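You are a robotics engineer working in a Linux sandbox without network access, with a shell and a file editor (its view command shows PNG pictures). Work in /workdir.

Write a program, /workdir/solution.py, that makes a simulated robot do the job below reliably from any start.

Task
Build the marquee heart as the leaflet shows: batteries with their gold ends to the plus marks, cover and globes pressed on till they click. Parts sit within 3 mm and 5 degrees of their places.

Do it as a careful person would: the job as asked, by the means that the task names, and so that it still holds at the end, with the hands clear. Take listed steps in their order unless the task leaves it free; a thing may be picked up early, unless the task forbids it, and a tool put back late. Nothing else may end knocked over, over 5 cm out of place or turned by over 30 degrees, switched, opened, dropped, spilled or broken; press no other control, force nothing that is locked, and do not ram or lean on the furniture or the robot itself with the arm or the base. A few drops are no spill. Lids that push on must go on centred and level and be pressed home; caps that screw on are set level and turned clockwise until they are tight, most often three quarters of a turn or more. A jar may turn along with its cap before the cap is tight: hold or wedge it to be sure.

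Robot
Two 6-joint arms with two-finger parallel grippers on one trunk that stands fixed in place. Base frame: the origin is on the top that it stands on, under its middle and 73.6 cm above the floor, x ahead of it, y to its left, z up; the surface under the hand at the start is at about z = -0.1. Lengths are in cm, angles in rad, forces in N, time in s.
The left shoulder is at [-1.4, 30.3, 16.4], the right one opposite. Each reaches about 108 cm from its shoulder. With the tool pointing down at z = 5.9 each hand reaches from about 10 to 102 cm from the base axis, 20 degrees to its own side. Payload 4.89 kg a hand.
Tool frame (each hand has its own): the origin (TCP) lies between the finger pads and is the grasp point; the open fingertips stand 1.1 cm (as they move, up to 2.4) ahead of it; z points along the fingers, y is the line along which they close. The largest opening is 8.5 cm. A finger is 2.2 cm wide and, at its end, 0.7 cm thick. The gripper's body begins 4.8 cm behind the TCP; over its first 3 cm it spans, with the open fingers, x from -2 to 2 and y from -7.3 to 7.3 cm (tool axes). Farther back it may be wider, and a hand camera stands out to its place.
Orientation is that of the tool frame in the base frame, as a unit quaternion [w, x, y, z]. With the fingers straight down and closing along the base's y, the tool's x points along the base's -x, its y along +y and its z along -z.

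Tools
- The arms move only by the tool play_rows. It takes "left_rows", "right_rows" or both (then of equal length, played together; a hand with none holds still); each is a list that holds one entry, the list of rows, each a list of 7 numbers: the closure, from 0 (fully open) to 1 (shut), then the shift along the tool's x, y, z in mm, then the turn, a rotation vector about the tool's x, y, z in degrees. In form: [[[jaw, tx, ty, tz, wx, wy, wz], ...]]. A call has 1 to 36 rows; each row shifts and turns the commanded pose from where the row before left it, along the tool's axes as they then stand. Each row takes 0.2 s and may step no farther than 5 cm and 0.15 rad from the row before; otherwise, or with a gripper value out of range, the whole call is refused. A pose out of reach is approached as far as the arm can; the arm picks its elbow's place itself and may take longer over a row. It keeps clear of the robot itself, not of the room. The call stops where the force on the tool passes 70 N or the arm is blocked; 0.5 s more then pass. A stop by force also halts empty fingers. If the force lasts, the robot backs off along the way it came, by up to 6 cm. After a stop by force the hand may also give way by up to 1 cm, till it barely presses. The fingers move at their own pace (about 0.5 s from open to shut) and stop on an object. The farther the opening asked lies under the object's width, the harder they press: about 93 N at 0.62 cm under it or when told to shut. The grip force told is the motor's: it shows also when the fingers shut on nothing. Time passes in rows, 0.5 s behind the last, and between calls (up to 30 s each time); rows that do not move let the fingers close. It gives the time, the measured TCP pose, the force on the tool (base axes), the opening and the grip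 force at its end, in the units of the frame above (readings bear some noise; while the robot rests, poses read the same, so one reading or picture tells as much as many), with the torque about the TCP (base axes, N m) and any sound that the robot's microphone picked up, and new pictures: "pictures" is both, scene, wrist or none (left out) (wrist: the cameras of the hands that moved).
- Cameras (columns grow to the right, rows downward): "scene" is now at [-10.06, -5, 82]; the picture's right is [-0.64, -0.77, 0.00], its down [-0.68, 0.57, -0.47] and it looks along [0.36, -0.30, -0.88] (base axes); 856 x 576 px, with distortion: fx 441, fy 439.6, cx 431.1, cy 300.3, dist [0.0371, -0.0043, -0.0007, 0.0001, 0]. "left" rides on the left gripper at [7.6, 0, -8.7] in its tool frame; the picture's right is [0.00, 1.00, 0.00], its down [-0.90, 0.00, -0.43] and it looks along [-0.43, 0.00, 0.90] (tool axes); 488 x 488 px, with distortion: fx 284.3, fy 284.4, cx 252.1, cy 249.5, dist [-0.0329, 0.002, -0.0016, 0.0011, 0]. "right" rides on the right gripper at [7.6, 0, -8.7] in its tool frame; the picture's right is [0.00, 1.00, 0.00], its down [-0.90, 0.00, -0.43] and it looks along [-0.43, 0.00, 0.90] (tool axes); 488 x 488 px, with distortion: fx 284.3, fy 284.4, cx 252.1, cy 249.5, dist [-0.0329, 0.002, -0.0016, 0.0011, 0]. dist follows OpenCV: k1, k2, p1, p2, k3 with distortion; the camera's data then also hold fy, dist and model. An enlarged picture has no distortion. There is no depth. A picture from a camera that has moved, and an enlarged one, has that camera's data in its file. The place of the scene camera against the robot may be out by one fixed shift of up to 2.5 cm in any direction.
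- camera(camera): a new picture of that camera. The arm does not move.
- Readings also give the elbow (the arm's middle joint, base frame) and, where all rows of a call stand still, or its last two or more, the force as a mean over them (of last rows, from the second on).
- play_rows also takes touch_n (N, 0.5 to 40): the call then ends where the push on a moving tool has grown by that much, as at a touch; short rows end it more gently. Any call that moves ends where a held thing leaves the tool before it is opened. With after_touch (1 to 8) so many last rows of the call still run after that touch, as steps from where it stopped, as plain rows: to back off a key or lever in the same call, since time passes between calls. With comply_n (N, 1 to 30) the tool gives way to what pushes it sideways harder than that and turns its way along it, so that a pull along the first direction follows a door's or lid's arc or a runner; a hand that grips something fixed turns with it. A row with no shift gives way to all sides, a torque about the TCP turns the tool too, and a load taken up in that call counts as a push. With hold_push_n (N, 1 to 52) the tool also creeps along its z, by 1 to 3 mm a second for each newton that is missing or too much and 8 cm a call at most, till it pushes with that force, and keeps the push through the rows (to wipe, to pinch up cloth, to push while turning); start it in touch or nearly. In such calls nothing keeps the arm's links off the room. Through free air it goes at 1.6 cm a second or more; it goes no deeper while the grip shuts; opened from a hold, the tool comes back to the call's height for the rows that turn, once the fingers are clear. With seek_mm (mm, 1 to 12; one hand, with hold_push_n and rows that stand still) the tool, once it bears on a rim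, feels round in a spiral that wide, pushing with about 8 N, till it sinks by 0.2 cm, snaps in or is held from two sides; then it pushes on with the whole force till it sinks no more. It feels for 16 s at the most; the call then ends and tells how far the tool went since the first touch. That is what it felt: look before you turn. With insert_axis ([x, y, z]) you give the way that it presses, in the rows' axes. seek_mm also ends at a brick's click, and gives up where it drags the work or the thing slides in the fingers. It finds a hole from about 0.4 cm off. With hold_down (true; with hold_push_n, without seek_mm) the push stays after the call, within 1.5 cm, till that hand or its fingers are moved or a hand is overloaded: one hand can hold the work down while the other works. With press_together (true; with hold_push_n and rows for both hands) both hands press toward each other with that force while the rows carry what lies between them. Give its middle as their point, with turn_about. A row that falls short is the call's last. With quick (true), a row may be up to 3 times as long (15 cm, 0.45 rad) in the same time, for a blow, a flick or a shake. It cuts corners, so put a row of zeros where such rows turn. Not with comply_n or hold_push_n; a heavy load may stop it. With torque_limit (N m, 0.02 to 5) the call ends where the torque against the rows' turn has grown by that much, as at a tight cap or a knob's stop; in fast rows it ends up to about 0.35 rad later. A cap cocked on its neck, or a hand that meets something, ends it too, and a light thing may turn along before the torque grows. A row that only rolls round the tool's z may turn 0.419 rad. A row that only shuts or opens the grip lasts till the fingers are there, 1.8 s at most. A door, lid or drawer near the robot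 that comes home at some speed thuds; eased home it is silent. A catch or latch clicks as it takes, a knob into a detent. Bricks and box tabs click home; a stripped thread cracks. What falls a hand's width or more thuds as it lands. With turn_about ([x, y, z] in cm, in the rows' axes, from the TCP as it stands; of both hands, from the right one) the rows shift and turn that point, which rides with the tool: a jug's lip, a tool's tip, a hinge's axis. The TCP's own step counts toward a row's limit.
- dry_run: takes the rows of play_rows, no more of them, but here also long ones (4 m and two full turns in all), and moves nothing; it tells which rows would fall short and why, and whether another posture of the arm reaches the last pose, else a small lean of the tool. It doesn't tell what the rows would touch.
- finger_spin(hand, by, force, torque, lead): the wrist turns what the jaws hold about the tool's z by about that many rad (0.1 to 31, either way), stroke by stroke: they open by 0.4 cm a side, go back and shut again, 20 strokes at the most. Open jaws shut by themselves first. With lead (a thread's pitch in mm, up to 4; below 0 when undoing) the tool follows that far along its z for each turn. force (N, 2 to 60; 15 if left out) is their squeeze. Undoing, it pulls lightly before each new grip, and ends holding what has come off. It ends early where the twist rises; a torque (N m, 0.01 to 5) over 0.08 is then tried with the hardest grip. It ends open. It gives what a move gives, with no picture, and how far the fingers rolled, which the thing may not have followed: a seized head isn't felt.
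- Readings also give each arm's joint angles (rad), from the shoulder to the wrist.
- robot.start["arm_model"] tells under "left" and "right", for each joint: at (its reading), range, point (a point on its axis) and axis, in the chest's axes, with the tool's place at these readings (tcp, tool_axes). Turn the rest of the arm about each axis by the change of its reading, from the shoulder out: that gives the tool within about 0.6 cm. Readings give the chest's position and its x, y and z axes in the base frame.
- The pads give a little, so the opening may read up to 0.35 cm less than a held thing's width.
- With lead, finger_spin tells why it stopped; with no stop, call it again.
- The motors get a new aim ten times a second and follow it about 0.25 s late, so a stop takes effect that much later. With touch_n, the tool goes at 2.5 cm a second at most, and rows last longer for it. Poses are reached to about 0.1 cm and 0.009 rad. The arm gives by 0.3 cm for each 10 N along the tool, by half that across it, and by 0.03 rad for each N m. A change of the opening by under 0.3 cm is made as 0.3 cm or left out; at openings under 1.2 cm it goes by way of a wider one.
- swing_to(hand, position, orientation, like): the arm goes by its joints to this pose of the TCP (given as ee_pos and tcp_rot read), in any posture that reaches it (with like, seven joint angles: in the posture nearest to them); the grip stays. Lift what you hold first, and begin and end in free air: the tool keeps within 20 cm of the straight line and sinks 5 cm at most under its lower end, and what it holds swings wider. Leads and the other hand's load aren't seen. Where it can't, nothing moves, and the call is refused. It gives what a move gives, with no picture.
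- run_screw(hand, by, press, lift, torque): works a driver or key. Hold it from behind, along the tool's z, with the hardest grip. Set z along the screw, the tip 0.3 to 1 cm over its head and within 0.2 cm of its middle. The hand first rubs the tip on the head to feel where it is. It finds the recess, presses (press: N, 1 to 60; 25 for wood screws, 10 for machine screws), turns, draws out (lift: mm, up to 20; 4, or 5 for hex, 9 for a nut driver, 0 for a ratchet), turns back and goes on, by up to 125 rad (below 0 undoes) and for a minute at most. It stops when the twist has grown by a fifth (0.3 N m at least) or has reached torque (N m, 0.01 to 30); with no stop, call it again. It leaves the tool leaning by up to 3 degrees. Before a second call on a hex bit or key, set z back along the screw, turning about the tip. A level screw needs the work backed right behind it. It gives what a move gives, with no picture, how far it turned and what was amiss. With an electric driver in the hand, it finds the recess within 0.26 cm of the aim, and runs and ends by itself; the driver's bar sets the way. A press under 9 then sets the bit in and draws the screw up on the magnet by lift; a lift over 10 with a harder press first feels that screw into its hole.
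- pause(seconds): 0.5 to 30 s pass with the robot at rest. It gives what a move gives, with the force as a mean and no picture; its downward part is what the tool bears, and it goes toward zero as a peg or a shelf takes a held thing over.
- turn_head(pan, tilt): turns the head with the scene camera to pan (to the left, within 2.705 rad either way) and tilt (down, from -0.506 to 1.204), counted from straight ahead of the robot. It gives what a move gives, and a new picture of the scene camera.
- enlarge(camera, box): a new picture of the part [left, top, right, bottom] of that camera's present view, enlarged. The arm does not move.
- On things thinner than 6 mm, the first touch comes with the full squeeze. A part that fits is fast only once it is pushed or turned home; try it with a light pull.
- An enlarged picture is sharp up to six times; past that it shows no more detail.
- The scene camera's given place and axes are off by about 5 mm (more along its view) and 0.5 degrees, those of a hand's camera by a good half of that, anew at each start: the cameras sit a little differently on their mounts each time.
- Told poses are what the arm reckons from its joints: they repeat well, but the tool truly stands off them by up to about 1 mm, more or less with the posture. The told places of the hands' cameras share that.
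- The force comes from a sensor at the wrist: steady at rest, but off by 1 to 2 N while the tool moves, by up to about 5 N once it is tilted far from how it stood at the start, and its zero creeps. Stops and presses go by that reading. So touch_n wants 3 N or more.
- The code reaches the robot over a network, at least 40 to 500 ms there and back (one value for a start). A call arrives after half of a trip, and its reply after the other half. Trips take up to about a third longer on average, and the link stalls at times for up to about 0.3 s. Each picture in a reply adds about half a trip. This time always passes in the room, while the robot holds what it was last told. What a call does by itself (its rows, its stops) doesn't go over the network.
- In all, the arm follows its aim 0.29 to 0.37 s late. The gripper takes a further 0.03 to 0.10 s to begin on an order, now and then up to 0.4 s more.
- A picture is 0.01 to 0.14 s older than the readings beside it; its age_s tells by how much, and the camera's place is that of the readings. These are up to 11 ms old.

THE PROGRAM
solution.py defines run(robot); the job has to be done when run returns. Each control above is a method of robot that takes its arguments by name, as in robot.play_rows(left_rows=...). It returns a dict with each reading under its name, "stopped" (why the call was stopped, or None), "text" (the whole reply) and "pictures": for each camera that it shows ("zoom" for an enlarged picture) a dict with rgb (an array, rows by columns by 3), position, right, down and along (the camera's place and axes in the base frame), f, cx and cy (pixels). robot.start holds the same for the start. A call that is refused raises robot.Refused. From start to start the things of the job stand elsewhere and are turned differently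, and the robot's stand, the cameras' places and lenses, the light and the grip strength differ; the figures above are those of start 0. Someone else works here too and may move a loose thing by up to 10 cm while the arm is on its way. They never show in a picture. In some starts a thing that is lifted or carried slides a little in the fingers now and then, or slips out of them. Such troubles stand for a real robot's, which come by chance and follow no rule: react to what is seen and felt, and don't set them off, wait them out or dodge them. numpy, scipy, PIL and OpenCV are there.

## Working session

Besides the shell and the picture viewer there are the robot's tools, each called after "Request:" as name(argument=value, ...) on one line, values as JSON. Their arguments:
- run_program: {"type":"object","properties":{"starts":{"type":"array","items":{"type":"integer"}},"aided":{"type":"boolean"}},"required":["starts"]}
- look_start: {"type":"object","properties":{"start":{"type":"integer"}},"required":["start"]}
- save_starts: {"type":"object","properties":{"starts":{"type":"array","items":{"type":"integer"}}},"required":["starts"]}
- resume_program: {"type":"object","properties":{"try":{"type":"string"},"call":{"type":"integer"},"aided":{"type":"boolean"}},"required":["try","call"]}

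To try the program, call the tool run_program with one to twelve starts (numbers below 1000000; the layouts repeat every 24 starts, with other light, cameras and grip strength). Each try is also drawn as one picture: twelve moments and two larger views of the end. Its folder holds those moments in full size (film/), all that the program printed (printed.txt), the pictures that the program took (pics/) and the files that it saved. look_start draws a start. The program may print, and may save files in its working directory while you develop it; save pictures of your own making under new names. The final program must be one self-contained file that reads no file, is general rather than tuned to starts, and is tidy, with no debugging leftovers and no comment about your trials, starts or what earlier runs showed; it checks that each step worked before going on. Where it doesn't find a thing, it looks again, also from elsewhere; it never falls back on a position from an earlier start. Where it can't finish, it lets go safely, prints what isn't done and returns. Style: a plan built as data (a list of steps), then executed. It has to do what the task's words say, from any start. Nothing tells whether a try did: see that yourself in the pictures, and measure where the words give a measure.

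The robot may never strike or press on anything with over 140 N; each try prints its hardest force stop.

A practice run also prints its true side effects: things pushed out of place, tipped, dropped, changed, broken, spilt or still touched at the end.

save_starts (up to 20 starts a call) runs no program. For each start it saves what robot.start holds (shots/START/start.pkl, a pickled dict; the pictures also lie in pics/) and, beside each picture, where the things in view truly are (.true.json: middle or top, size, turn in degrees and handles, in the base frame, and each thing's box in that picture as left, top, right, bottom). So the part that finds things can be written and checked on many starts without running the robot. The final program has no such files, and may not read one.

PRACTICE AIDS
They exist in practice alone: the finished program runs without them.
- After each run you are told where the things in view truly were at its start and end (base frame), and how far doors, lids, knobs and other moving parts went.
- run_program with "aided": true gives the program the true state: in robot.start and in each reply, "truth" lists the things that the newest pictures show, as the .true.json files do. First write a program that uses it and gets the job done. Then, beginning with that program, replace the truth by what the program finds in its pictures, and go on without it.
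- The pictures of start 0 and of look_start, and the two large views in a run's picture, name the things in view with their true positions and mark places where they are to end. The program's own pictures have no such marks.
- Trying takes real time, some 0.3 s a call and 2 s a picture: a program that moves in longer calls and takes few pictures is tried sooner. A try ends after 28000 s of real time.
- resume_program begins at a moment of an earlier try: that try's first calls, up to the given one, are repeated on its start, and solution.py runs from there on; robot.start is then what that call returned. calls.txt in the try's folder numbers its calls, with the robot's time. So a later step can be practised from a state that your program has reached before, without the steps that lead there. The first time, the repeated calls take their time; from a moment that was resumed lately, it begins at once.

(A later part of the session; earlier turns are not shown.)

View /workdir/pics/a.png

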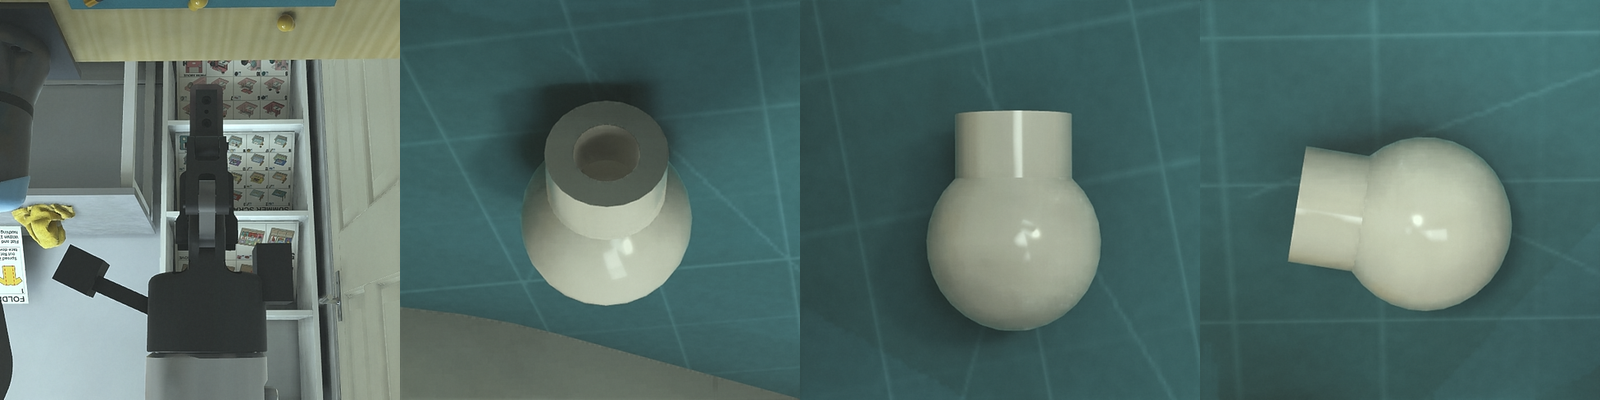

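```bash
mkdir -p /workdir/src; cd /workdir; cat > src/10_geometry.py <<'E'
"""Builds the marquee heart: batteries, cover, face, white globes, yellow globes.

Lengths are in cm, angles in rad and forces in N. Poses are 4 x 4 matrices in the
robot's base frame. The kit's frame lies on the board under the middle of the battery
box, with x toward the heart's notch and z up.
"""
from dataclasses import dataclass, field

import cv2
import numpy as np
from scipy import ndimage
from scipy.optimize import least_squares
from scipy.spatial.transform import Rotation

DEG = np.pi / 180
EX, EY, EZ = np.eye(3)


class Setback(Exception):
    """A step did not go as planned; it may be tried again."""


# ---------------------------------------------------------------- geometry

def unit(v):
    v = np.asarray(v, float)
    return v / np.maximum(np.linalg.norm(v, axis=-1, keepdims=True), 1e-12)


def length(v):
    return np.linalg.norm(v, axis=-1)


def wrap(angle):
    return (angle + np.pi) % (2 * np.pi) - np.pi


def heading(v):
    return np.arctan2(v[1], v[0])


def level(yaw):
    return np.array([np.cos(yaw), np.sin(yaw), 0.0])


def between(a, b):
    return np.arccos(np.clip(unit(a) @ unit(b), -1, 1))


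def turn(vector):
    return cv2.Rodrigues(np.array(vector, float))[0]


def turn_vector(rotation):
    return Rotation.from_matrix(rotation).as_rotvec()


def swing(a, b):
    """The smallest rotation that takes direction a to direction b."""
    axis = np.cross(a, b)
    if length(axis) < 1e-9:
        axis = np.cross(a, EX if abs(a[0]) < 0.9 else EY)
    return turn(unit(axis) * between(a, b))


def pose(position=(0, 0, 0), rotation=np.eye(3)):
    result = np.eye(4)
    result[:3, :3], result[:3, 3] = rotation, position
    return result


def inverse(frame):
    return pose(-frame[:3, :3].T @ frame[:3, 3], frame[:3, :3].T)


def apply(frame, points):
    return np.asarray(points, float) @ frame[:3, :3].T + frame[:3, 3]


def shifted(frame, by):
    return pose(frame[:3, 3] + by, frame[:3, :3])


def nudged(frame, twist):
    """The frame, shifted and turned along its own axes."""
    return frame @ pose(twist[:3], turn(twist[3:6]))


def pinned(rotation, local, target):
    """The pose with this rotation that has its local point at the target."""
    return pose(np.asarray(target) - rotation @ np.asarray(local), rotation)


def blend(a, b, share):
    rotation = a[:3, :3] @ turn(share * turn_vector(a[:3, :3].T @ b[:3, :3]))
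    return pose(a[:3, 3] + share * (b[:3, 3] - a[:3, 3]), rotation)


def attitude(yaw, lean=0.0, roll=0.0):
    """Tool axes with the fingers down; a positive lean raises the camera's side."""
    return turn(yaw * EZ) @ np.diag([-1.0, 1, -1]) @ turn(lean * EY) @ turn(roll * EX)


def ring(radius, z=0.0, count=24):
    a = np.arange(count) * 2 * np.pi / count
    return np.c_[radius * np.cos(a), radius * np.sin(a), np.full(count, z)]


def grid(*axes):
    return np.stack(np.meshgrid(*axes, indexing='ij'), -1).reshape(-1, len(axes)).astype(float)


def balls(points, radius):
    points = np.atleast_2d(points)
    return np.c_[points, np.full(len(points), radius)]


E
cat > src/20_arm.py <<'E'
# ---------------------------------------------------------------- the arms

WRIST_OFFSET, UPPER_ARM, FOREARM, WRIST_LINK, TOOL_LENGTH = 13.4, 42.5, 39.2, 10.0, 24.2
FULL_GAP = 8.5
PAD_HALF_WIDTH = 1.1
STIFFNESS = 32.0                      # N per cm along the tool
PLUMB_LEAN = 25.5 * DEG               # the lean at which the hand camera looks straight down
ROW_SHIFT, ROW_TURN = 4.6, 0.14


def fingertip(gap):
    """How far the fingertips stand ahead of the TCP at this opening."""
    return np.interp(gap, [0, 2, 3.5, 5, 6, 7, 8.5], [2.42, 2.40, 2.29, 2.09, 1.90, 1.64, 1.10])


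def gripper_boxes(gap):
    """The gripper as boxes (low and high corners) in tool axes, for one of its mirrored halves."""
    half, tip = gap / 2, fingertip(gap)
    return np.array([
        [(-1.1, half, tip - 4.2), (1.1, half + 0.68, tip)],
        [(-0.9, half, tip - 4.4), (0.9, half + 1.35, tip - 0.7)],
        [(-1.4, half, -4.8), (1.4, half + 2.0, tip - 3.6)],
        [(-1.95, 0.0, -4.8), (1.95, half + 3.4, tip - 4.4)],
        [(-2.0, 0.0, -10.0), (2.0, 6.3 + 0.13 * gap, -3.8)],
        [(-3.8, 0.0, -14.5), (3.8, 4.2, -9.6)],
        [(-5.6, 0.0, -11.9), (-3.0, 1.9, -8.0)],
        [(3.0, 0.0, -12.5), (9.9, 1.7, -8.0)]])


class Linkage:
    """Kinematics and rough shape of one arm. The left arm is the mirror image of the right."""

    def __init__(self, model, chest):
        self.shoulder = np.add(chest, model['point'][0])
        self.mirror = np.diag([1.0, -np.sign(self.shoulder[1]), 1.0])
        self.limits = np.delete(np.array(model['range']), 2, axis=0)

    @staticmethod
    def _axes(q):
        out, side = level(q[0]), level(q[0] + np.pi / 2)
        upper, fore, link = (out * np.sin(a) + EZ * np.cos(a)
                             for a in (q[1], q[1] + q[2], q[1] + q[2] - q[3] + np.pi / 2))
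        along = np.cos(q[4]) * side + np.sin(q[4]) * np.cross(side, link)
        return side, upper, fore, link, along

    def tool(self, q):
        side, upper, fore, link, z = self._axes(q)
        x = -link * np.cos(q[5]) - np.cross(z, link) * np.sin(q[5])
        tcp = (WRIST_OFFSET * side + UPPER_ARM * upper + FOREARM * fore
               + WRIST_LINK * link + TOOL_LENGTH * z)
        return pose(self.shoulder + self.mirror @ tcp,
                    self.mirror @ np.c_[x, np.cross(z, x), z] @ self.mirror)

    def joints(self, tool, slack=0.05):
        """The elbow-up joint angles for a tool pose, or None where it is out of reach."""
        axes = self.mirror @ tool[:3, :3] @ self.mirror
        x, z = axes[:, 0], axes[:, 2]
        wrist = self.mirror @ (tool[:3, 3] - self.shoulder) - TOOL_LENGTH * z
        radius = np.hypot(*wrist[:2])
        if radius < WRIST_OFFSET + 3:
            return None
        pan = heading(wrist) - np.arcsin(WRIST_OFFSET / radius)
        out, side = level(pan), level(pan + np.pi / 2)
        if abs(z @ side) > 0.94:
            return None
        link = unit(np.cross(z, side))
        reach, rise = (wrist - WRIST_LINK * link) @ out, wrist[2] - WRIST_LINK * link[2]
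        cosine = (reach ** 2 + rise ** 2 - UPPER_ARM ** 2 - FOREARM ** 2) / (2 * UPPER_ARM * FOREARM)
        if not -1 < cosine < np.cos(0.3 + slack):
            return None
        elbow = np.arccos(cosine)
        lift = np.arctan2(reach, rise) - np.arctan2(FOREARM * np.sin(elbow), UPPER_ARM + FOREARM * cosine)
        pitch = lift + elbow + np.arctan2(link[2], link @ out)
        q = np.array([pan, lift, elbow, pitch, np.arccos(z @ side),
                      np.arctan2(-x @ np.cross(z, link), -x @ link)])
        inside = (q > self.limits[:, 0] + slack) & (q < self.limits[:, 1] - slack)
        return q if inside.all() else None

    def shape(self, q):
        """Balls that cover the base with the upper arm, the forearm, and the wrist."""
        side, upper, fore, link, z = self._axes(q)
        elbow = UPPER_ARM * upper
        knuckle = elbow + FOREARM * fore
        wrist = knuckle + WRIST_OFFSET * side + WRIST_LINK * link

        def rods(*items):
            return np.vstack([balls(self.shoulder + np.linspace(a, b, int(length(b - a) / 3) + 2)
                                    @ self.mirror, radius) for a, b, radius in items])

        return (rods((-17 * EZ, -15 * EZ, 7.6), (-12 * EZ, 2 * EZ, 6.3), (0 * side, 16 * side, 6.5),
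                     (13.8 * side, elbow + 13.8 * side, 5.4), (elbow, elbow + 16 * side, 6.5)),
                rods((elbow + 0.7 * side, knuckle + 0.7 * side, 4.3)),
                rods((knuckle - 2 * side, knuckle + WRIST_OFFSET * side, 4.3),
                     (wrist - 12.5 * link, wrist, 4.3), (wrist - 2.5 * z, wrist + 9 * z, 4.2)))


def ball_gap(a, b):
    if not len(a) or not len(b):
        return np.inf
    return (length(a[:, None, :3] - b[None, :, :3]) - a[:, None, 3] - b[None, :, 3]).min()


def gripper_gap(tool, gap, obstacles):
    """The least distance between the gripper and a set of balls."""
    if not len(obstacles):
        return np.inf
    local = apply(inverse(tool), obstacles[:, :3])
    local[:, 1] = np.abs(local[:, 1])
    boxes = gripper_boxes(gap)
    outside = np.maximum(boxes[:, 0] - local[:, None], local[:, None] - boxes[:, 1])
    distance = length(np.maximum(outside, 0)) + np.minimum(outside.max(-1), 0)
    return (distance - obstacles[:, 3:]).min()


def gripper_corners(tool, gap):
    boxes = gripper_boxes(gap)
    corners = np.where(grid(*[(0, 1)] * 3) > 0, boxes[:, 1:], boxes[:, :1]).reshape(-1, 3)
    return apply(tool, np.vstack([corners, corners * (1, -1, 1)]))


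class Hand:
    """One arm with its gripper and camera."""

    def __init__(self, robot, name, bench):
        self.robot, self.name, self.bench = robot, name, bench
        self.linkage = Linkage(robot.start['arm_model'][name], robot.start['chest position'])
        self.reply = robot.start
        self.aim = self.measured()
        self.opening = FULL_GAP
        self.load = np.zeros((0, 4))
        self.sounds = []
        self.calibrated = False
        self.correction = np.eye(4)
        self.lens = robot.start['pictures'][name]
        self.mount, self.mount_count = inverse(self.aim) @ camera_pose(self.lens), 1

    # ---- readings

    def read(self, what):
        return np.array(self.reply[f'{self.name}_{what}'], float)

    def measured(self):
        return pose(self.read('ee_pos'), Rotation.from_quat(np.roll(self.read('tcp_rot'), -1)).as_matrix())

    @property
    def gap(self):
        return float(self.read('finger_gap'))

    @property
    def q(self):
        return np.delete(self.read('joint angles'), 2)

    def outline(self):
        """Balls that cover this whole arm, for the other arm to keep clear of."""
        gripper = balls(apply(self.aim, [(0, 0, -2), (0, 0, -8), (5, 0, -10)]), 7.5)
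        return np.vstack([*self.linkage.shape(self.q), gripper])

    # ---- pictures

    def picture(self, target=None, span=0.0):
        """A picture from the hand camera: whole, or enlarged to span cm around the target."""
        if target is None:
            data = self.robot.camera(camera=self.name)['pictures'][self.name]
        else:
            wide = View(self.lens, self.camera_at(self.aim))
            rows, columns = self.lens['rgb'].shape[:2]
            size = int(np.clip(span * wide.scale(target), columns / 6, columns))
            corner = np.clip(np.round(wide.project(target) - size / 2), 0, (columns - size, rows - size))
            box = [int(v) for v in (*corner, *(corner + size))]
            data = self.robot.enlarge(camera=self.name, box=box)['pictures']['zoom']
        told = camera_pose(data)
        self.mount_count += 1
        self.mount = blend(self.mount, inverse(self.measured()) @ told, 1 / self.mount_count)
        view = View(data, told @ self.correction)
        view.tool, view.gap = told @ inverse(self.mount), self.gap
        if length(view.tool[:3, 3] - self.aim[:3, 3]) < 0.25 and length(self.read('force')) < 6:
            self.aim = view.tool
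        return view

    def camera_at(self, tool):
        return tool @ self.mount @ self.correction

    def viewpoint(self, target, distance, yaw, lean=PLUMB_LEAN, raised=0.0):
        """The tool pose that shows the target, raised by that angle over the picture's middle."""
        sight = distance * np.array([0, -np.sin(raised), np.cos(raised)])
        return pinned(attitude(yaw, lean), apply(self.mount, sight), target)

    # ---- planning

    def clearance(self, tool, obstacles, gap=None, slack=0.08):
        """Room left at a pose: round the gripper and its load, under it, and round the arm."""
        q = self.linkage.joints(tool, slack)
        if q is None:
            return -np.inf, -np.inf, -np.inf
        gap = max(self.gap, self.opening) if gap is None else gap
        root, forearm, wrist = self.linkage.shape(q)
        near = obstacles[length(obstacles[:, :3] - apply(tool, (0, 0, -5))) - obstacles[:, 3] < 22]
        load = np.c_[apply(tool, self.load[:, :3]), self.load[:, 3]]
        around = min(gripper_gap(tool, gap, near), ball_gap(load, near))
        lowest = np.vstack([gripper_corners(tool, gap), load[:, :3] - load[:, 3:] * EZ])
        under = (lowest[:, 2] - self.bench.floor(lowest)).min()
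        links = np.vstack([root[root[:, 2] > 22], forearm, wrist])
        tall = obstacles[obstacles[:, 2] + obstacles[:, 3] > links[:, 2].min() - 10]
        arm = min(ball_gap(links, tall) - 1.5, wrist[:, 2].min() - 8, ball_gap(wrist, root),
                  gripper_gap(tool, gap, np.vstack([root, forearm])), ball_gap(load, root) - 1)
        return around, under, arm

    def can_stand(self, tool, margin=1.5):
        around, under, arm = self.clearance(tool, self.bench.obstacles(self))
        return min(around, under) > margin and arm > 0.5

    def _crossing(self, start, end, style):
        """Poses from start to end that turn the joints evenly; None where one is out of reach."""
        q0, q1 = self.linkage.joints(start, -0.02), self.linkage.joints(end, 0.0)
        if q0 is None or q1 is None:
            return None
        a, b = start[:3, 3] - self.linkage.shoulder, end[:3, 3] - self.linkage.shoulder

        def at(share):
            tool = self.linkage.tool(q0 + share * (q1 - q0))
            line = a + share * (b - a)
            if style == 'arc':
                radius = (1 - share) * np.hypot(*a[:2]) + share * np.hypot(*b[:2])
                line[:2] = radius * level(heading(a) + share * (heading(b) - heading(a)))[:2]
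            return tool if style == 'joints' else pose(self.linkage.shoulder + line, tool[:3, :3])

        count = int(max(length(b - a) / 3.8, np.abs(q1 - q0).max() / 0.13)) + 1
        return [at(k / count) for k in range(1, count)] + [end]

    def route(self, end):
        """A clear way from here to the pose, as a list of poses, or None."""
        obstacles = self.bench.obstacles(self)
        ends = [(tool[:3, 3], np.array(self.clearance(tool, obstacles, slack=-0.02))) for tool in (self.aim, end)]
        if not np.isfinite(ends[1][1]).any():
            return None
        wanted = np.array([1.8, 2.0, 0.5])

        def clear(path):
            before = self.linkage.joints(self.aim, -0.02)
            for tool in spaced(self.aim, path, 2.0, 0.12):
                need = np.min([wanted] + [room - 0.25 + 0.15 * length(tool[:3, 3] - at) for at, room in ends], 0)
                q = self.linkage.joints(tool, 0.0)
                if q is None or np.abs(q - before).max() > 0.6:
                    return False
                if (np.array(self.clearance(tool, obstacles, slack=0.0)) < need).any():
                    return False
                before = q
            return True

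        top = max(self.aim[2, 3], end[2, 3])
        for height in (None, top, top + 4, top + 9, top + 16, top + 26):
            start, stop = (tool if height is None else shifted(tool, (height - tool[2, 3]) * EZ)
                           for tool in (self.aim, end))
            for style in ('line', 'arc', 'joints'):
                crossing = self._crossing(start, stop, style)
                if crossing is not None and clear([start, *crossing, end]):
                    return [start, *crossing, end]
        return None

    # ---- moving

    def _play(self, poses, **options):
        """Plays one row per pose. Returns whether an asked-for touch ended it."""
        closure = float(np.clip(1 - self.opening / FULL_GAP, 0, 1))
        for first in range(0, len(poses), 36):
            part = [self.aim, *poses[first:first + 36]]
            steps = [inverse(a) @ b for a, b in zip(part, part[1:])]
            rows = [[closure, *(10 * s[:3, 3]).tolist(), *(turn_vector(s[:3, :3]) / DEG).tolist()] for s in steps]
            self.reply = self.robot.play_rows(**{f'{self.name}_rows': [rows]}, **options)
            self.sounds += [line for line in self.reply['text'].lower().splitlines()
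                            if 'click' in line or 'thud' in line]
            now, stopped = self.measured(), self.reply['stopped']
            if stopped and 'as much as was asked' in stopped:
                line = spaced(part[0], part[1:], 0.02, 0.01)
                self.aim = min(line, key=lambda tool: length(tool[:3, 3] - now[:3, 3]))
                return True
            lag = inverse(now) @ part[-1]
            give = 0.4 + 1.5 * length(self.read('force')) / STIFFNESS
            if stopped or length(lag[:3, 3]) > give or length(turn_vector(lag[:3, :3])) > 0.1:
                self.aim = now
                raise Setback(f'the {self.name} arm stopped short: {stopped or "out of reach"}')
            self.aim = part[-1]
        return False

    def slide(self, *poses, step=ROW_SHIFT, **options):
        """Moves straight through the poses, by at most step cm a row."""
        return self._play(spaced(self.aim, poses, step, ROW_TURN) or [self.aim], **options)

    def travel(self, end):
        path = self.route(end)
        if path is None:
            raise Setback(f'no clear way for the {self.name} arm')
        self.slide(*path)
        self.aim = blend(self.aim, self.measured(), 0.5)

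    def travel_to_any(self, poses, margin=1.5):
        """Goes to the first of the poses that is clear and has a clear way to it."""
        tries = 0
        for tool in poses:
            if tries < 8 and self.can_stand(tool, margin):
                tries += 1
                if self.route(tool) is not None:
                    self.travel(tool)
                    return True
        return False

    def jaws(self, opening):
        self.opening = float(np.clip(opening, 0, FULL_GAP))
        self._play([self.aim])


def spaced(start, poses, shift, angle):
    """The path through the poses, cut into steps no longer than shift and angle."""
    result = []
    for end in poses:
        step = inverse(start) @ end
        size = max(length(step[:3, 3]) / shift, length(turn_vector(step[:3, :3])) / angle)
        if size > 1e-4:
            count = int(np.ceil(size))
            result += [blend(start, end, k / count) for k in range(1, count + 1)]
            start = end
    return result


E
cat > src/15_view.py <<'E'
# ---------------------------------------------------------------- pictures

def camera_pose(data):
    axes = Rotation.from_matrix(np.c_[data['right'], data['down'], data['along']]).as_matrix()
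    return pose(data['position'], axes)


class View:
    """A picture together with the camera that took it."""

    def __init__(self, data, frame):
        self.rgb, self.frame = data['rgb'], frame
        self.focal = np.array([data['f'], data.get('fy', data['f'])])
        self.middle = np.array([data['cx'], data['cy']])
        self.distortion = np.array(data.get('dist', np.zeros(5)), float)
        self.tool, self.gap = None, FULL_GAP

    @property
    def eye(self):
        return self.frame[:3, 3]

    def scale(self, point):
        """Pixels per cm at that point."""
        return self.focal[0] / max((np.asarray(point) - self.eye) @ self.frame[:3, 2], 1.0)

    def project(self, points):
        local = (np.asarray(points, float) - self.eye) @ self.frame[:3, :3]
        x, y = np.moveaxis(np.clip(local[..., :2] / np.maximum(local[..., 2:], 1e-3), -2, 2), -1, 0)
        k1, k2, p1, p2, k3 = self.distortion
        r2 = x * x + y * y
        radial = 1 + r2 * (k1 + r2 * (k2 + r2 * k3))
        bent = np.stack([x * radial + 2 * p1 * x * y + p2 * (r2 + 2 * x * x),
                         y * radial + 2 * p2 * x * y + p1 * (r2 + 2 * y * y)], -1)
        return bent * self.focal + self.middle

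    def rays(self, pixels):
        flat = (np.asarray(pixels, float).reshape(-1, 1, 2) - self.middle) / self.focal
        flat = cv2.undistortPoints(flat, np.eye(3), self.distortion)[:, 0]
        rays = unit(np.c_[flat, np.ones(len(flat))] @ self.frame[:3, :3].T)
        return rays.reshape(np.shape(pixels)[:-1] + (3,))

    def on_level(self, pixels, z):
        rays = self.rays(pixels)
        return self.eye + rays * (z - self.eye[2]) / np.minimum(rays[..., 2:], -1e-3)

    def contains(self, pixels, border=2):
        return ((pixels >= border) & (pixels < np.array(self.rgb.shape[1::-1]) - 1 - border)).all(-1)


E
cat > dev/dbg.py <<'E'

# ---- development hooks
import pickle as _pk, time as _time
TRUTH={}
LOG=[]
class _Spy:
    def __init__(s,robot):
        s._r=robot; s.start=robot.start; s.Refused=robot.Refused; s.n=0; s.last=robot.start; s.clock=0
    def __getattr__(s,name):
        f=getattr(s._r,name)
        def g(**k):
            s.n+=1; r=f(**k); s.last=r; s.clock=r.get('clock',s.clock)
            odd=[l for l in r['text'].split('\n') if not l.startswith(('left_','right_','chest','head','clock','taken','stops so far')) and 'joints allow' not in l and 'times; it has' not in l and 'as much as was asked' not in l and 'every row' not in l]
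            if odd: print(f'   [call {s.n} {name}]',odd)
            return r
        return g
_pic=Hand.picture
TAG=['']
def _picture(self,target=None,span=0.0):
    v=_pic(self,target,span)
    r=self.robot.last; d=dict(list(r['pictures'].values())[0]); d['rgb']=cv2.imencode('.jpg',np.ascontiguousarray(d['rgb'][...,::-1]),[cv2.IMWRITE_JPEG_QUALITY,97,cv2.IMWRITE_JPEG_SAMPLING_FACTOR,cv2.IMWRITE_JPEG_SAMPLING_FACTOR_444])[1]
    import sys
    fr=sys._getframe(1); tag=TAG[0] or fr.f_code.co_name.strip('<>_')
    v.id=self.robot.n
    _pk.dump(dict(data=d,frame=v.frame,tool=v.tool,gap=v.gap,hand=self.name,target=target,truth=r.get('truth'),kit=getattr(self.bench,'kit',None)),open(f'v{self.robot.n:04d}_{tag}.pkl','wb'))
    return v
Hand.picture=_picture
np.set_printoptions(precision=2,suppress=True,linewidth=170)
E
cat > dev/e4.py <<'E'
class Bench:
    def __init__(s): s.hands={}; s.fixed=[balls(np.linspace((0,0,0),(-5,0,90),30),6)]; s.z=1.0
    def floor(s,p): return np.full(len(p),s.z)
    def obstacles(s,hand): return np.vstack(s.fixed+[h.outline() for h in s.hands.values() if h is not hand])
def run(robot):
    robot=_Spy(robot); B=Bench(); L,R=Hand(robot,'left',B),Hand(robot,'right',B); B.hands={'l':L,'r':R}
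    things={}
    def note():
        for t in robot.last.get('truth') or []: things[(t['name'],tuple(np.round(t['centre'][:2])))]=t
    note()
    sc=robot.start['pictures']['scene']; g=sc['position']-sc['along']*sc['position'][2]/sc['along'][2]
    L.slide(shifted(L.aim,(38-L.aim[2,3])*EZ)); R.slide(shifted(R.aim,(38-R.aim[2,3])*EZ))
    L.travel(pose((35,62,38),attitude(0)))
    R.travel(R.viewpoint((36,g[1]-8,0),50,0,15*DEG,10*DEG)); TAG[0]='high'; R.picture(); note()
    sh=[t for t in things.values() if t['name']=='heart shell'][0]
    yaw=(sh['yaw']+90)*DEG; B.z=sh['foot_top_z'][0]; kit=B.kit=pose(np.r_[sh['centre'][:2],B.z]+.7*level(yaw),turn(yaw*EZ))
    gl=grid(np.linspace(0,1,12),np.linspace(-23,23,17))
    B.fixed.append(balls(apply(kit,np.c_[17+gl[:,0]*15,gl[:,1],gl[:,0]*26],),2.2))
    gl=grid(np.arange(-70,70,6),np.arange(0,70,6)); B.fixed.append(balls(apply(kit,np.c_[gl[:,0]*0+39,gl]),5))
    B.fixed.append(balls(apply(kit,grid(np.arange(-10,11,2.5),np.arange(-10,11,2.5),[3])),2))
    def look(t,d,yaws,lean,tag,span,raised=0.):
        TAG[0]=tag
        ok=R.travel_to_any([R.viewpoint(t,d+dd,y*DEG,(lean+dl)*DEG,raised*DEG) for dd,dl in((0,0),(4,0),(0,15),(6,-25),(12,25)) for y in yaws],2.5)
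        if not ok: print('cannot',tag,t); return
        R.picture(t if span else None,span); note()
    c=kit[:3,3]
    look(c,30,[0],15,'shell',0,10); look(c,30,[0],15,'shellz',28,10)
    look(c,27,[80,60],35,'shellz',28,10); look(c,27,[-80,-60],5,'shellz',28,10); look(c,18,[-60],20,'box',11,5)
    look(apply(kit,(22,-8,7)),36,[0],-25,'leaf',32,14)
    for u,v in((0,32),(4,-22),(4,-40),(-18,-38),(-18,-18)): look(apply(kit,(u,v,0)),32,[0,-45,45,-90,90,150,-150],12,'survey',0,13)
    rng=np.random.default_rng(int(abs(c[0]*1000)))
    todo=sorted([t for t in things.values() if t['name'] in('battery','battery cover','bulb globe')],key=lambda t:-t['centre'][0])
    print(len(todo))
    for k,t in enumerate(todo):
        p=np.array(t['centre']); out=heading(p-R.linkage.shoulder)/DEG
        y0=rng.uniform(-40,40); ys=[out+y0,out+150,out-170,out+90,out-90]
        nm=t['name'].split()[-1]; span={'battery':9,'cover':11,'globe':6}[nm]
        try:
            look(p,19,ys,20,nm+'A',span,5)
            if nm!='globe' or k%2==0: look(p,19,ys,-10,nm+'B',span,5)
        except Setback as e: print(e)
    f=[t for t in things.values() if t['name']=='heart face'][0]
    look(np.array(f['centre']),30,[0,60,90],15,'face',28,10)
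    look(np.array(f['centre']),28,[60,90],-10,'face',28,10)
    print('cpu',_time.process_time())
E
cat src/10* src/15* src/20* dev/dbg.py dev/e4.py > solution.py; df -h . | tail -1
```

```text
/dev/vda        252G  1.6G   80G   2% /
```

Request:
run_program(starts=[0,18], aided=true)

```text
start 0: the program crashed; ended at 7 s after 3 calls; force stops 0; side effects: none; picture: runs/007_start0/film.png
truly, at the start (base frame, cm): heart face middle [31.7, -13.7, 2.7], turned -31.0 degrees; battery middle [5.4, -75.6, 0.7], turned 130.0 degrees; battery middle [24.1, -63.4, 1.5], turned 89.0 degrees; battery cover middle [22.4, -73.6, 1.3], turned -17.0 degrees; bulb globe middle [36.2, -73.1, 1.9], turned 6.0 degrees; bulb globe middle [28.4, -62.0, 1.9], turned 22.0 degrees; bulb globe middle [45.4, -54.8, 1.9], turned -32.0 degrees; bulb globe middle [27.7, -81.9, 1.9], turned -94.0 degrees; bulb globe middle [32.3, -69.6, 2.1], turned -92.0 degrees; bulb globe middle [44.5, -87.6, 1.9], turned -180.0 degrees; bulb globe middle [48.6, -81.8, 1.0], turned -50.0 degrees; bulb globe middle [33.2, -92.4, 0.9], turned -142.0 degrees; bulb globe middle [38.3, -62.9, 1.9], turned -153.0 degrees
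truly, at the end (base frame, cm): heart face middle [31.7, -13.7, 2.7], turned -31.0 degrees; battery middle [5.4, -75.6, 0.7], turned 130.0 degrees; battery middle [24.1, -63.4, 1.5], turned 89.0 degrees; battery cover middle [22.4, -73.6, 1.3], turned -17.0 degrees; bulb globe middle [36.2, -73.1, 1.9], turned 6.0 degrees; bulb globe middle [28.4, -62.0, 1.9], turned 22.0 degrees; bulb globe middle [45.4, -54.8, 1.9], turned -32.0 degrees; bulb globe middle [27.7, -81.9, 1.9], turned -94.0 degrees; bulb globe middle [32.3, -69.6, 2.1], turned -92.0 degrees; bulb globe middle [44.5, -87.6, 1.9], turned -180.0 degrees; bulb globe middle [42.8, -71.1, 1.9], turned 91.0 degrees; bulb globe middle [48.6, -81.8, 1.0], turned -50.0 degrees; bulb globe middle [33.2, -92.4, 0.9], turned -142.0 degrees; bulb globe middle [38.3, -62.9, 1.9], turned -153.0 degrees
   [call 3 play_rows] ['the left forearm leant on something, up to 62 N', 'hardest press of base, trunk or arm so far: 44 N', 'stopped in row 14 (left hand): the arm was blocked (forearm on something outside); the commanded pose is now the measured one']
Traceback (most recent call last):
  File "solution.py", line 531, in run
    L.travel(pose((35,62,38),attitude(0)))
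    ~~~~~~~~^^^^^^^^^^^^^^^^^^^^^^^^^^^^^^
  File "solution.py", line 459, in travel
    self.slide(*path)
    ~~~~~~~~~~^^^^^^^
  File "solution.py", line 453, in slide
    return self._play(spaced(self.aim, poses, step, ROW_TURN) or [self.aim], **options)
           ~~~~~~~~~~^^^^^^^^^^^^^^^^^^^^^^^^^^^^^^^^^^^^^^^^^^^^^^^^^^^^^^^^^^^^^^^^^^
  File "solution.py", line 447, in _play
    raise Setback(f'the {self.name} arm stopped short: {stopped or "out of reach"}')
<run_path>.Setback: the left arm stopped short: stopped in row 14 (left hand): the arm was blocked (forearm on something outside); the commanded pose is now the measured one

start 18: the program ran to its end; ended at 138 s after 75 calls; force stops 0; side effects: none; picture: runs/007_start18/film.png
truly, at the start (base frame, cm): heart face middle [44.2, 40.2, 1.6], turned 73.0 degrees; battery middle [0.6, -9.6, -0.2], turned -79.0 degrees; battery middle [28.2, -12.3, 0.6], turned 147.0 degrees; battery cover middle [19.2, -36.4, 0.4], turned 42.0 degrees; bulb globe middle [34.6, -27.0, 0.9], turned 178.0 degrees; bulb globe middle [33.2, -10.7, 0.9], turned 133.0 degrees; bulb globe middle [45.5, -3.5, 0.9], turned 142.0 degrees; bulb globe middle [42.2, -25.6, 0.9], turned 150.0 degrees; bulb globe middle [32.8, -17.0, 0.9], turned -102.0 degrees; bulb globe middle [46.3, -30.5, 0.3], turned 6.0 degrees; bulb globe middle [27.8, -30.5, 0.9], turned 156.0 degrees; bulb globe middle [28.8, -24.7, 0.9], turned 124.0 degrees; bulb globe middle [42.8, -35.3, 0.9], turned -143.0 degrees; bulb globe middle [41.6, -14.2, 0.9], turned -143.0 degrees; marquee heart leaflet middle [58.6, 2.0, 12.3], turned -95.0 degrees; heart shell middle [32.3, 4.5, 2.3], turned -95.0 degrees
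truly, at the end (base frame, cm): heart face middle [44.2, 40.2, 1.6], turned 73.0 degrees; battery middle [0.6, -9.6, -0.2], turned -79.0 degrees; battery cover middle [19.2, -36.4, 0.4], turned 42.0 degrees; bulb globe middle [34.6, -27.0, 0.9], turned 178.0 degrees; bulb globe middle [45.5, -3.5, 0.9], turned 142.0 degrees; bulb globe middle [42.2, -25.6, 0.9], turned 150.0 degrees; bulb globe middle [46.3, -30.5, 0.3], turned 6.0 degrees; bulb globe middle [42.8, -35.3, 0.9], turned -143.0 degrees; bulb globe middle [41.6, -14.2, 0.9], turned -143.0 degrees; heart shell middle [32.3, 4.5, 2.3], turned -95.0 degrees; project board middle [32.0, 4.5, 0.1], turned -95.0 degrees; marquee heart leaflet middle [58.6, 2.0, 12.3], turned -95.0 degrees; blue shorts middle [16.5, 68.1, 2.2], its own corners (two of the hem, then the upper outer ends) [[12.2, 69.9, -0.8], [12.2, 57.1, -0.8], [23.1, 55.7, -0.3], [26.7, 68.4, -0.7]], the middle of its top edge [18.4, 60.2, -0.8], 19% lying open
   [call 25 play_rows] ["right hand out of reach, approached as far as the arm can: row 6 (row 6: the arm would meet the robot's body; short by 0.3 cm and 0.0 rad)"]
13
   [call 69 play_rows] ["right hand out of reach, approached as far as the arm can: row 18 (row 18: the arm would meet the robot's body; short by 0.1 cm and 0.14 rad)"]
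the right arm stopped short: out of reach
   [call 70 play_rows] ["right hand out of reach, approached as far as the arm can: row 1 (row 1: the arm would meet the robot's body; short by 1.9 cm and 0.122 rad)"]
the right arm stopped short: out of reach
cpu 4.745976057
```

```bash
cd /workdir; du -sh runs/*
```

```text
1.3M	runs/002_start1
21M	runs/004_start3
53M	runs/005_start27
11M	runs/006_start27
5.5M	runs/007_start0
18M	runs/007_start18
```

View /workdir/runs/007_start0/film.png

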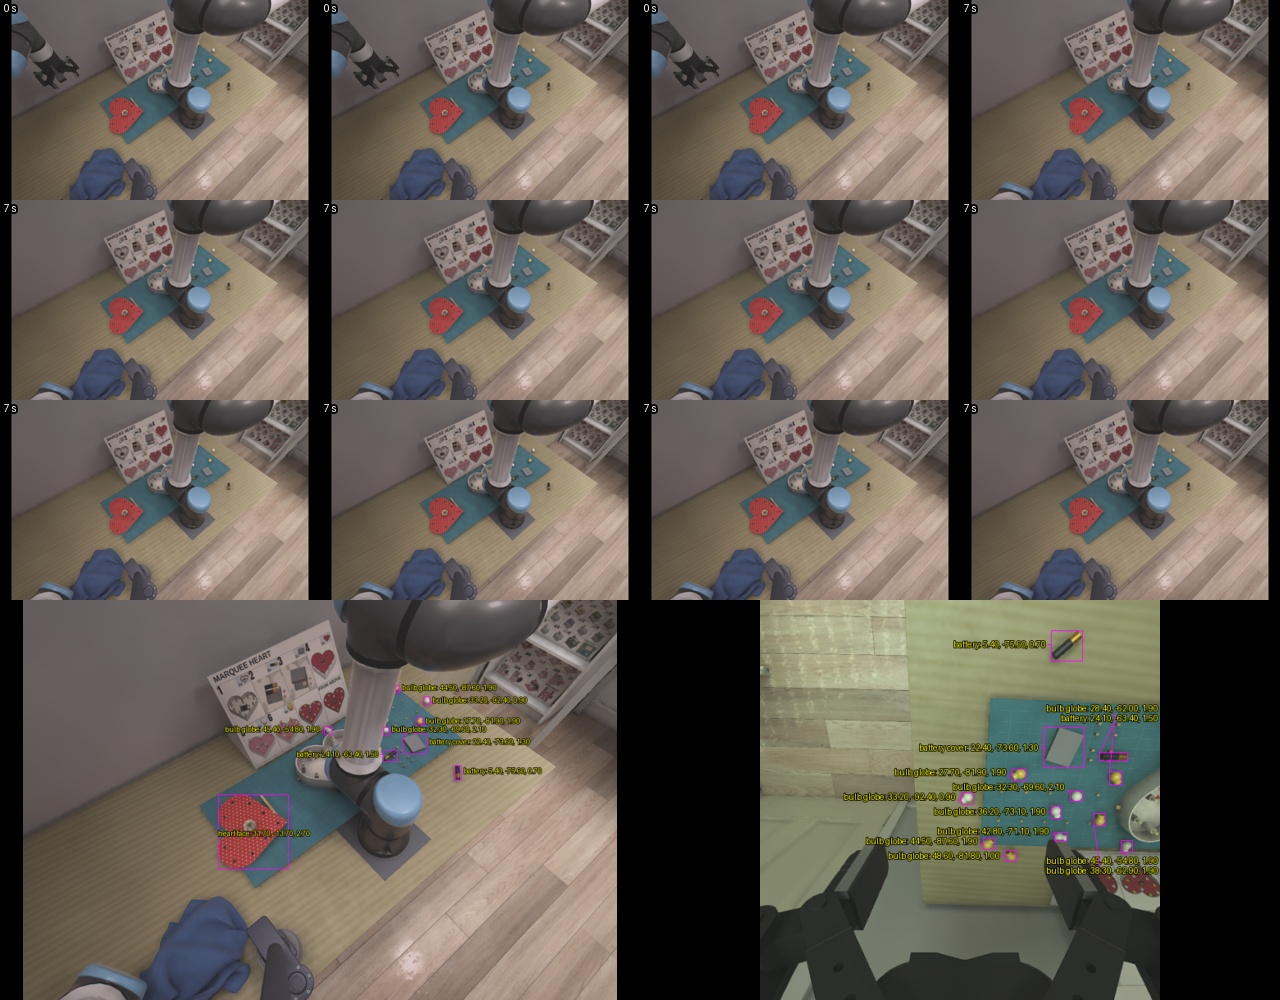

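View /workdir/runs/007_start18/film.png

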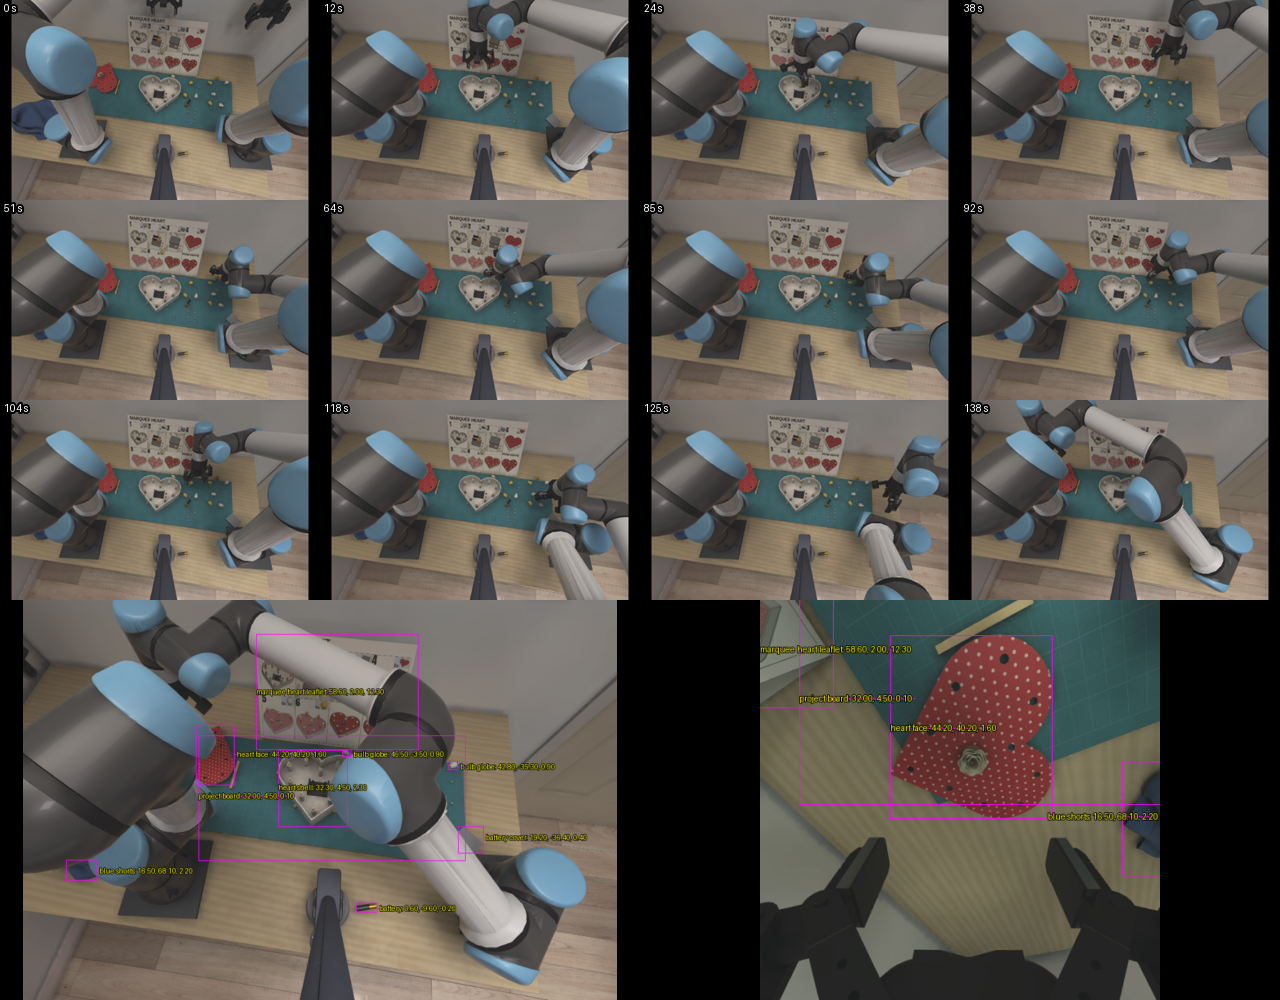

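```bash
cd /workdir; cat > dev/L.py <<'E'
import glob,pickle,sys,os
_src=''.join(open(f).read() for f in sorted(glob.glob('/workdir/src/*.py')))
exec(compile(_src,'sol','exec'))
np.set_printoptions(precision=2,suppress=True,linewidth=190)
def load(f):
    d=pickle.load(open(f,'rb')); dd=dict(d['data']); dd['rgb']=np.ascontiguousarray(cv2.imdecode(dd['rgb'],1)[...,::-1])
    v=View(dd,d['frame']); v.tool=d['tool']; v.gap=d['gap']; v.d=d; v.file=f; return v
def startview(s,c):
    p=pickle.load(open(f'/workdir/shots/{s}/start.pkl','rb'))['pictures'][c]; return View(p,camera_pose(p))
def sheet(ims,out,cols,size=None,labels=None):
    ims=[np.ascontiguousarray(i if i.ndim==3 else np.dstack([i]*3)) for i in ims]
    if size: ims=[cv2.resize(i,(size,int(size*i.shape[0]/i.shape[1])),interpolation=cv2.INTER_AREA) for i in ims]
    h=max(i.shape[0] for i in ims);w=max(i.shape[1] for i in ims)
    W=np.zeros((h*((len(ims)+cols-1)//cols),w*cols,3),np.uint8)
    for k,i in enumerate(ims):
        i=i.copy()
        if labels: cv2.putText(i,str(labels[k]),(2,11),0,.38,(255,255,0),1)
        W[k//cols*h:k//cols*h+i.shape[0],k%cols*w:k%cols*w+i.shape[1]]=i
    cv2.imwrite('/workdir/pics/'+out+'.png',W[...,::-1])
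E
cat > dev/m4.py <<'E'
from L import *
v=startview(1,'scene'); print(v.on_level(np.array([(30,335),(58,575),(755,283),(553,115),(200,498),(218,570)]),-.9))
v=startview(3,'scene'); print(v.on_level(np.array([(0,385),(643,200),(585,398),(586,475),(683,497),(211,395),(296,412),(415,425),(459,425),(437,445)]),-.8))
ob=[(3,(432,378)),(1,(348,437)),(0,(323,474))];ob2=[(3,(457,380)),(1,(373,424)),(0,(347,456))]
for o in ob,ob2:
    A=np.zeros((3,3));b=np.zeros(3)
    for s,uv in o:
        v=startview(s,'scene');print([v.on_level(np.array(uv),z) for z in (0,10,20)])
E
python3 dev/m4.py
cat > dev/e5.py <<'E'
import re
class Bench:
    def floor(s,p): return np.full(len(p),0.)
    def obstacles(s,hand): return balls([(0,0,-100)],1)
def run(robot):
    robot=_Spy(robot); B=Bench(); L,R=Hand(robot,'left',B),Hand(robot,'right',B)
    R.travel(pose((40,-25,25),attitude(0)))
    R.travel(R.viewpoint((0,0,15),48,130*DEG,-30*DEG,15*DEG)); R.picture()
    R.travel(R.viewpoint((0,0,12),40,170*DEG,-25*DEG,15*DEG)); R.picture()
    R.travel(pose((42,-42,20),attitude(0)))
    rng=np.random.default_rng(0); out=[]
    for base,yw in (((42,-42,20),0),((42,-42,20),120),((42,-42,20),-150),((30,-15,20),60)):
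      R.travel(pose(base,attitude(yw*DEG))); n=0
      while n<60:
        tg=pose((rng.uniform(12,28),rng.uniform(-52,-32),rng.uniform(2,25)) if base[1]<-30 else (rng.uniform(-5,14),rng.uniform(-18,-2),rng.uniform(2,25)),attitude((yw+rng.uniform(-70,70))*DEG,rng.uniform(-55,55)*DEG))
        path=spaced(R.aim,[tg],1,.05); qs=[R.linkage.joints(t) for t in path]
        if any(q is None for q in qs) or np.abs(np.diff(qs,axis=0)).max()>.5: continue
        n+=1; s=inverse(R.aim)@tg
        r=robot._r.dry_run(right_rows=[[[0,*(10*s[:3,3]).tolist(),*(turn_vector(s[:3,:3])/DEG).tolist()]]])
        out.append((R.aim,tg,r['text']))
    _pk.dump(out,open('dry.pkl','wb'))
E
cat src/10* src/15* src/20* dev/dbg.py dev/e5.py > solution.py
```

```text
[[ 69.44  53.76  -0.9 ]
 [ 17.13  55.03  -0.9 ]
 [-10.2  -97.98  -0.9 ]
 [ 65.4  -98.74  -0.9 ]
 [ 15.7   31.72  -0.9 ]
 [  2.84  32.21  -0.9 ]]
[[-10.54  97.71  -0.8 ]
 [ 71.77 -43.93  -0.8 ]
 [ 11.86 -29.32  -0.8 ]
 [ -3.71 -29.73  -0.8 ]
 [ -3.6  -48.28  -0.8 ]
 [ -4.02  52.41  -0.8 ]
 [ -3.9   32.73  -0.8 ]
 [ -1.43   6.54  -0.8 ]
 [  0.49  -2.82  -0.8 ]
 [ -4.4    1.09  -0.8 ]]
[array([9.14, 4.92, 0.  ]), array([ 6.93,  4.49, 10.  ]), array([ 4.73,  4.07, 20.  ])]
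[array([10.25,  3.35,  0.  ]), array([ 7.86,  2.43, 10.  ]), array([ 5.47,  1.51, 20.  ])]
[array([9.14, 3.28, 0.  ]), array([ 6.8 ,  2.27, 10.  ]), array([ 4.46,  1.26, 20.  ])]
[array([ 9.83, -0.73,  0.  ]), array([ 7.54, -0.46, 10.  ]), array([ 5.25, -0.19, 20.  ])]
[array([ 9.78, -2.12,  0.  ]), array([ 7.44, -2.37, 10.  ]), array([ 5.11, -2.62, 20.  ])]
[array([ 8.9 , -1.57,  0.  ]), array([ 6.59, -1.99, 10.  ]), array([ 4.28, -2.4 , 20.  ])]
```

Request:
run_program(starts=[18], aided=true)

```text
start 18: the program ran to its end; ended at 64 s after 252 calls; force stops 0; side effects: none; picture: runs/008_start18/film.png
truly, at the start (base frame, cm): heart face middle [44.2, 40.2, 1.6], turned 73.0 degrees; battery middle [0.6, -9.6, -0.2], turned -79.0 degrees; battery middle [28.2, -12.3, 0.6], turned 147.0 degrees; battery cover middle [19.2, -36.4, 0.4], turned 42.0 degrees; bulb globe middle [34.6, -27.0, 0.9], turned 178.0 degrees; bulb globe middle [33.2, -10.7, 0.9], turned 133.0 degrees; bulb globe middle [45.5, -3.5, 0.9], turned 142.0 degrees; bulb globe middle [42.2, -25.6, 0.9], turned 150.0 degrees; bulb globe middle [32.8, -17.0, 0.9], turned -102.0 degrees; bulb globe middle [46.3, -30.5, 0.3], turned 6.0 degrees; bulb globe middle [27.8, -30.5, 0.9], turned 156.0 degrees; bulb globe middle [28.8, -24.7, 0.9], turned 124.0 degrees; bulb globe middle [42.8, -35.3, 0.9], turned -143.0 degrees; bulb globe middle [41.6, -14.2, 0.9], turned -143.0 degrees; marquee heart leaflet middle [58.6, 2.0, 12.3], turned -95.0 degrees; heart shell middle [32.3, 4.5, 2.3], turned -95.0 degrees
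truly, at the end (base frame, cm): heart face middle [44.2, 40.2, 1.6], turned 73.0 degrees; battery middle [0.6, -9.6, -0.2], turned -79.0 degrees; battery middle [28.2, -12.3, 0.6], turned 147.0 degrees; battery cover middle [19.2, -36.4, 0.4], turned 42.0 degrees; bulb globe middle [34.6, -27.0, 0.9], turned 178.0 degrees; bulb globe middle [33.2, -10.7, 0.9], turned 133.0 degrees; bulb globe middle [45.5, -3.5, 0.9], turned 142.0 degrees; bulb globe middle [42.2, -25.6, 0.9], turned 150.0 degrees; bulb globe middle [32.8, -17.0, 0.9], turned -102.0 degrees; bulb globe middle [46.3, -30.5, 0.3], turned 6.0 degrees; bulb globe middle [27.8, -30.5, 0.9], turned 156.0 degrees; bulb globe middle [28.8, -24.7, 0.9], turned 124.0 degrees; bulb globe middle [42.8, -35.3, 0.9], turned -143.0 degrees; bulb globe middle [41.6, -14.2, 0.9], turned -143.0 degrees; heart shell middle [32.3, 4.5, 2.3], turned -95.0 degrees; marquee heart leaflet middle [58.6, 2.0, 12.3], turned -95.0 degrees
```

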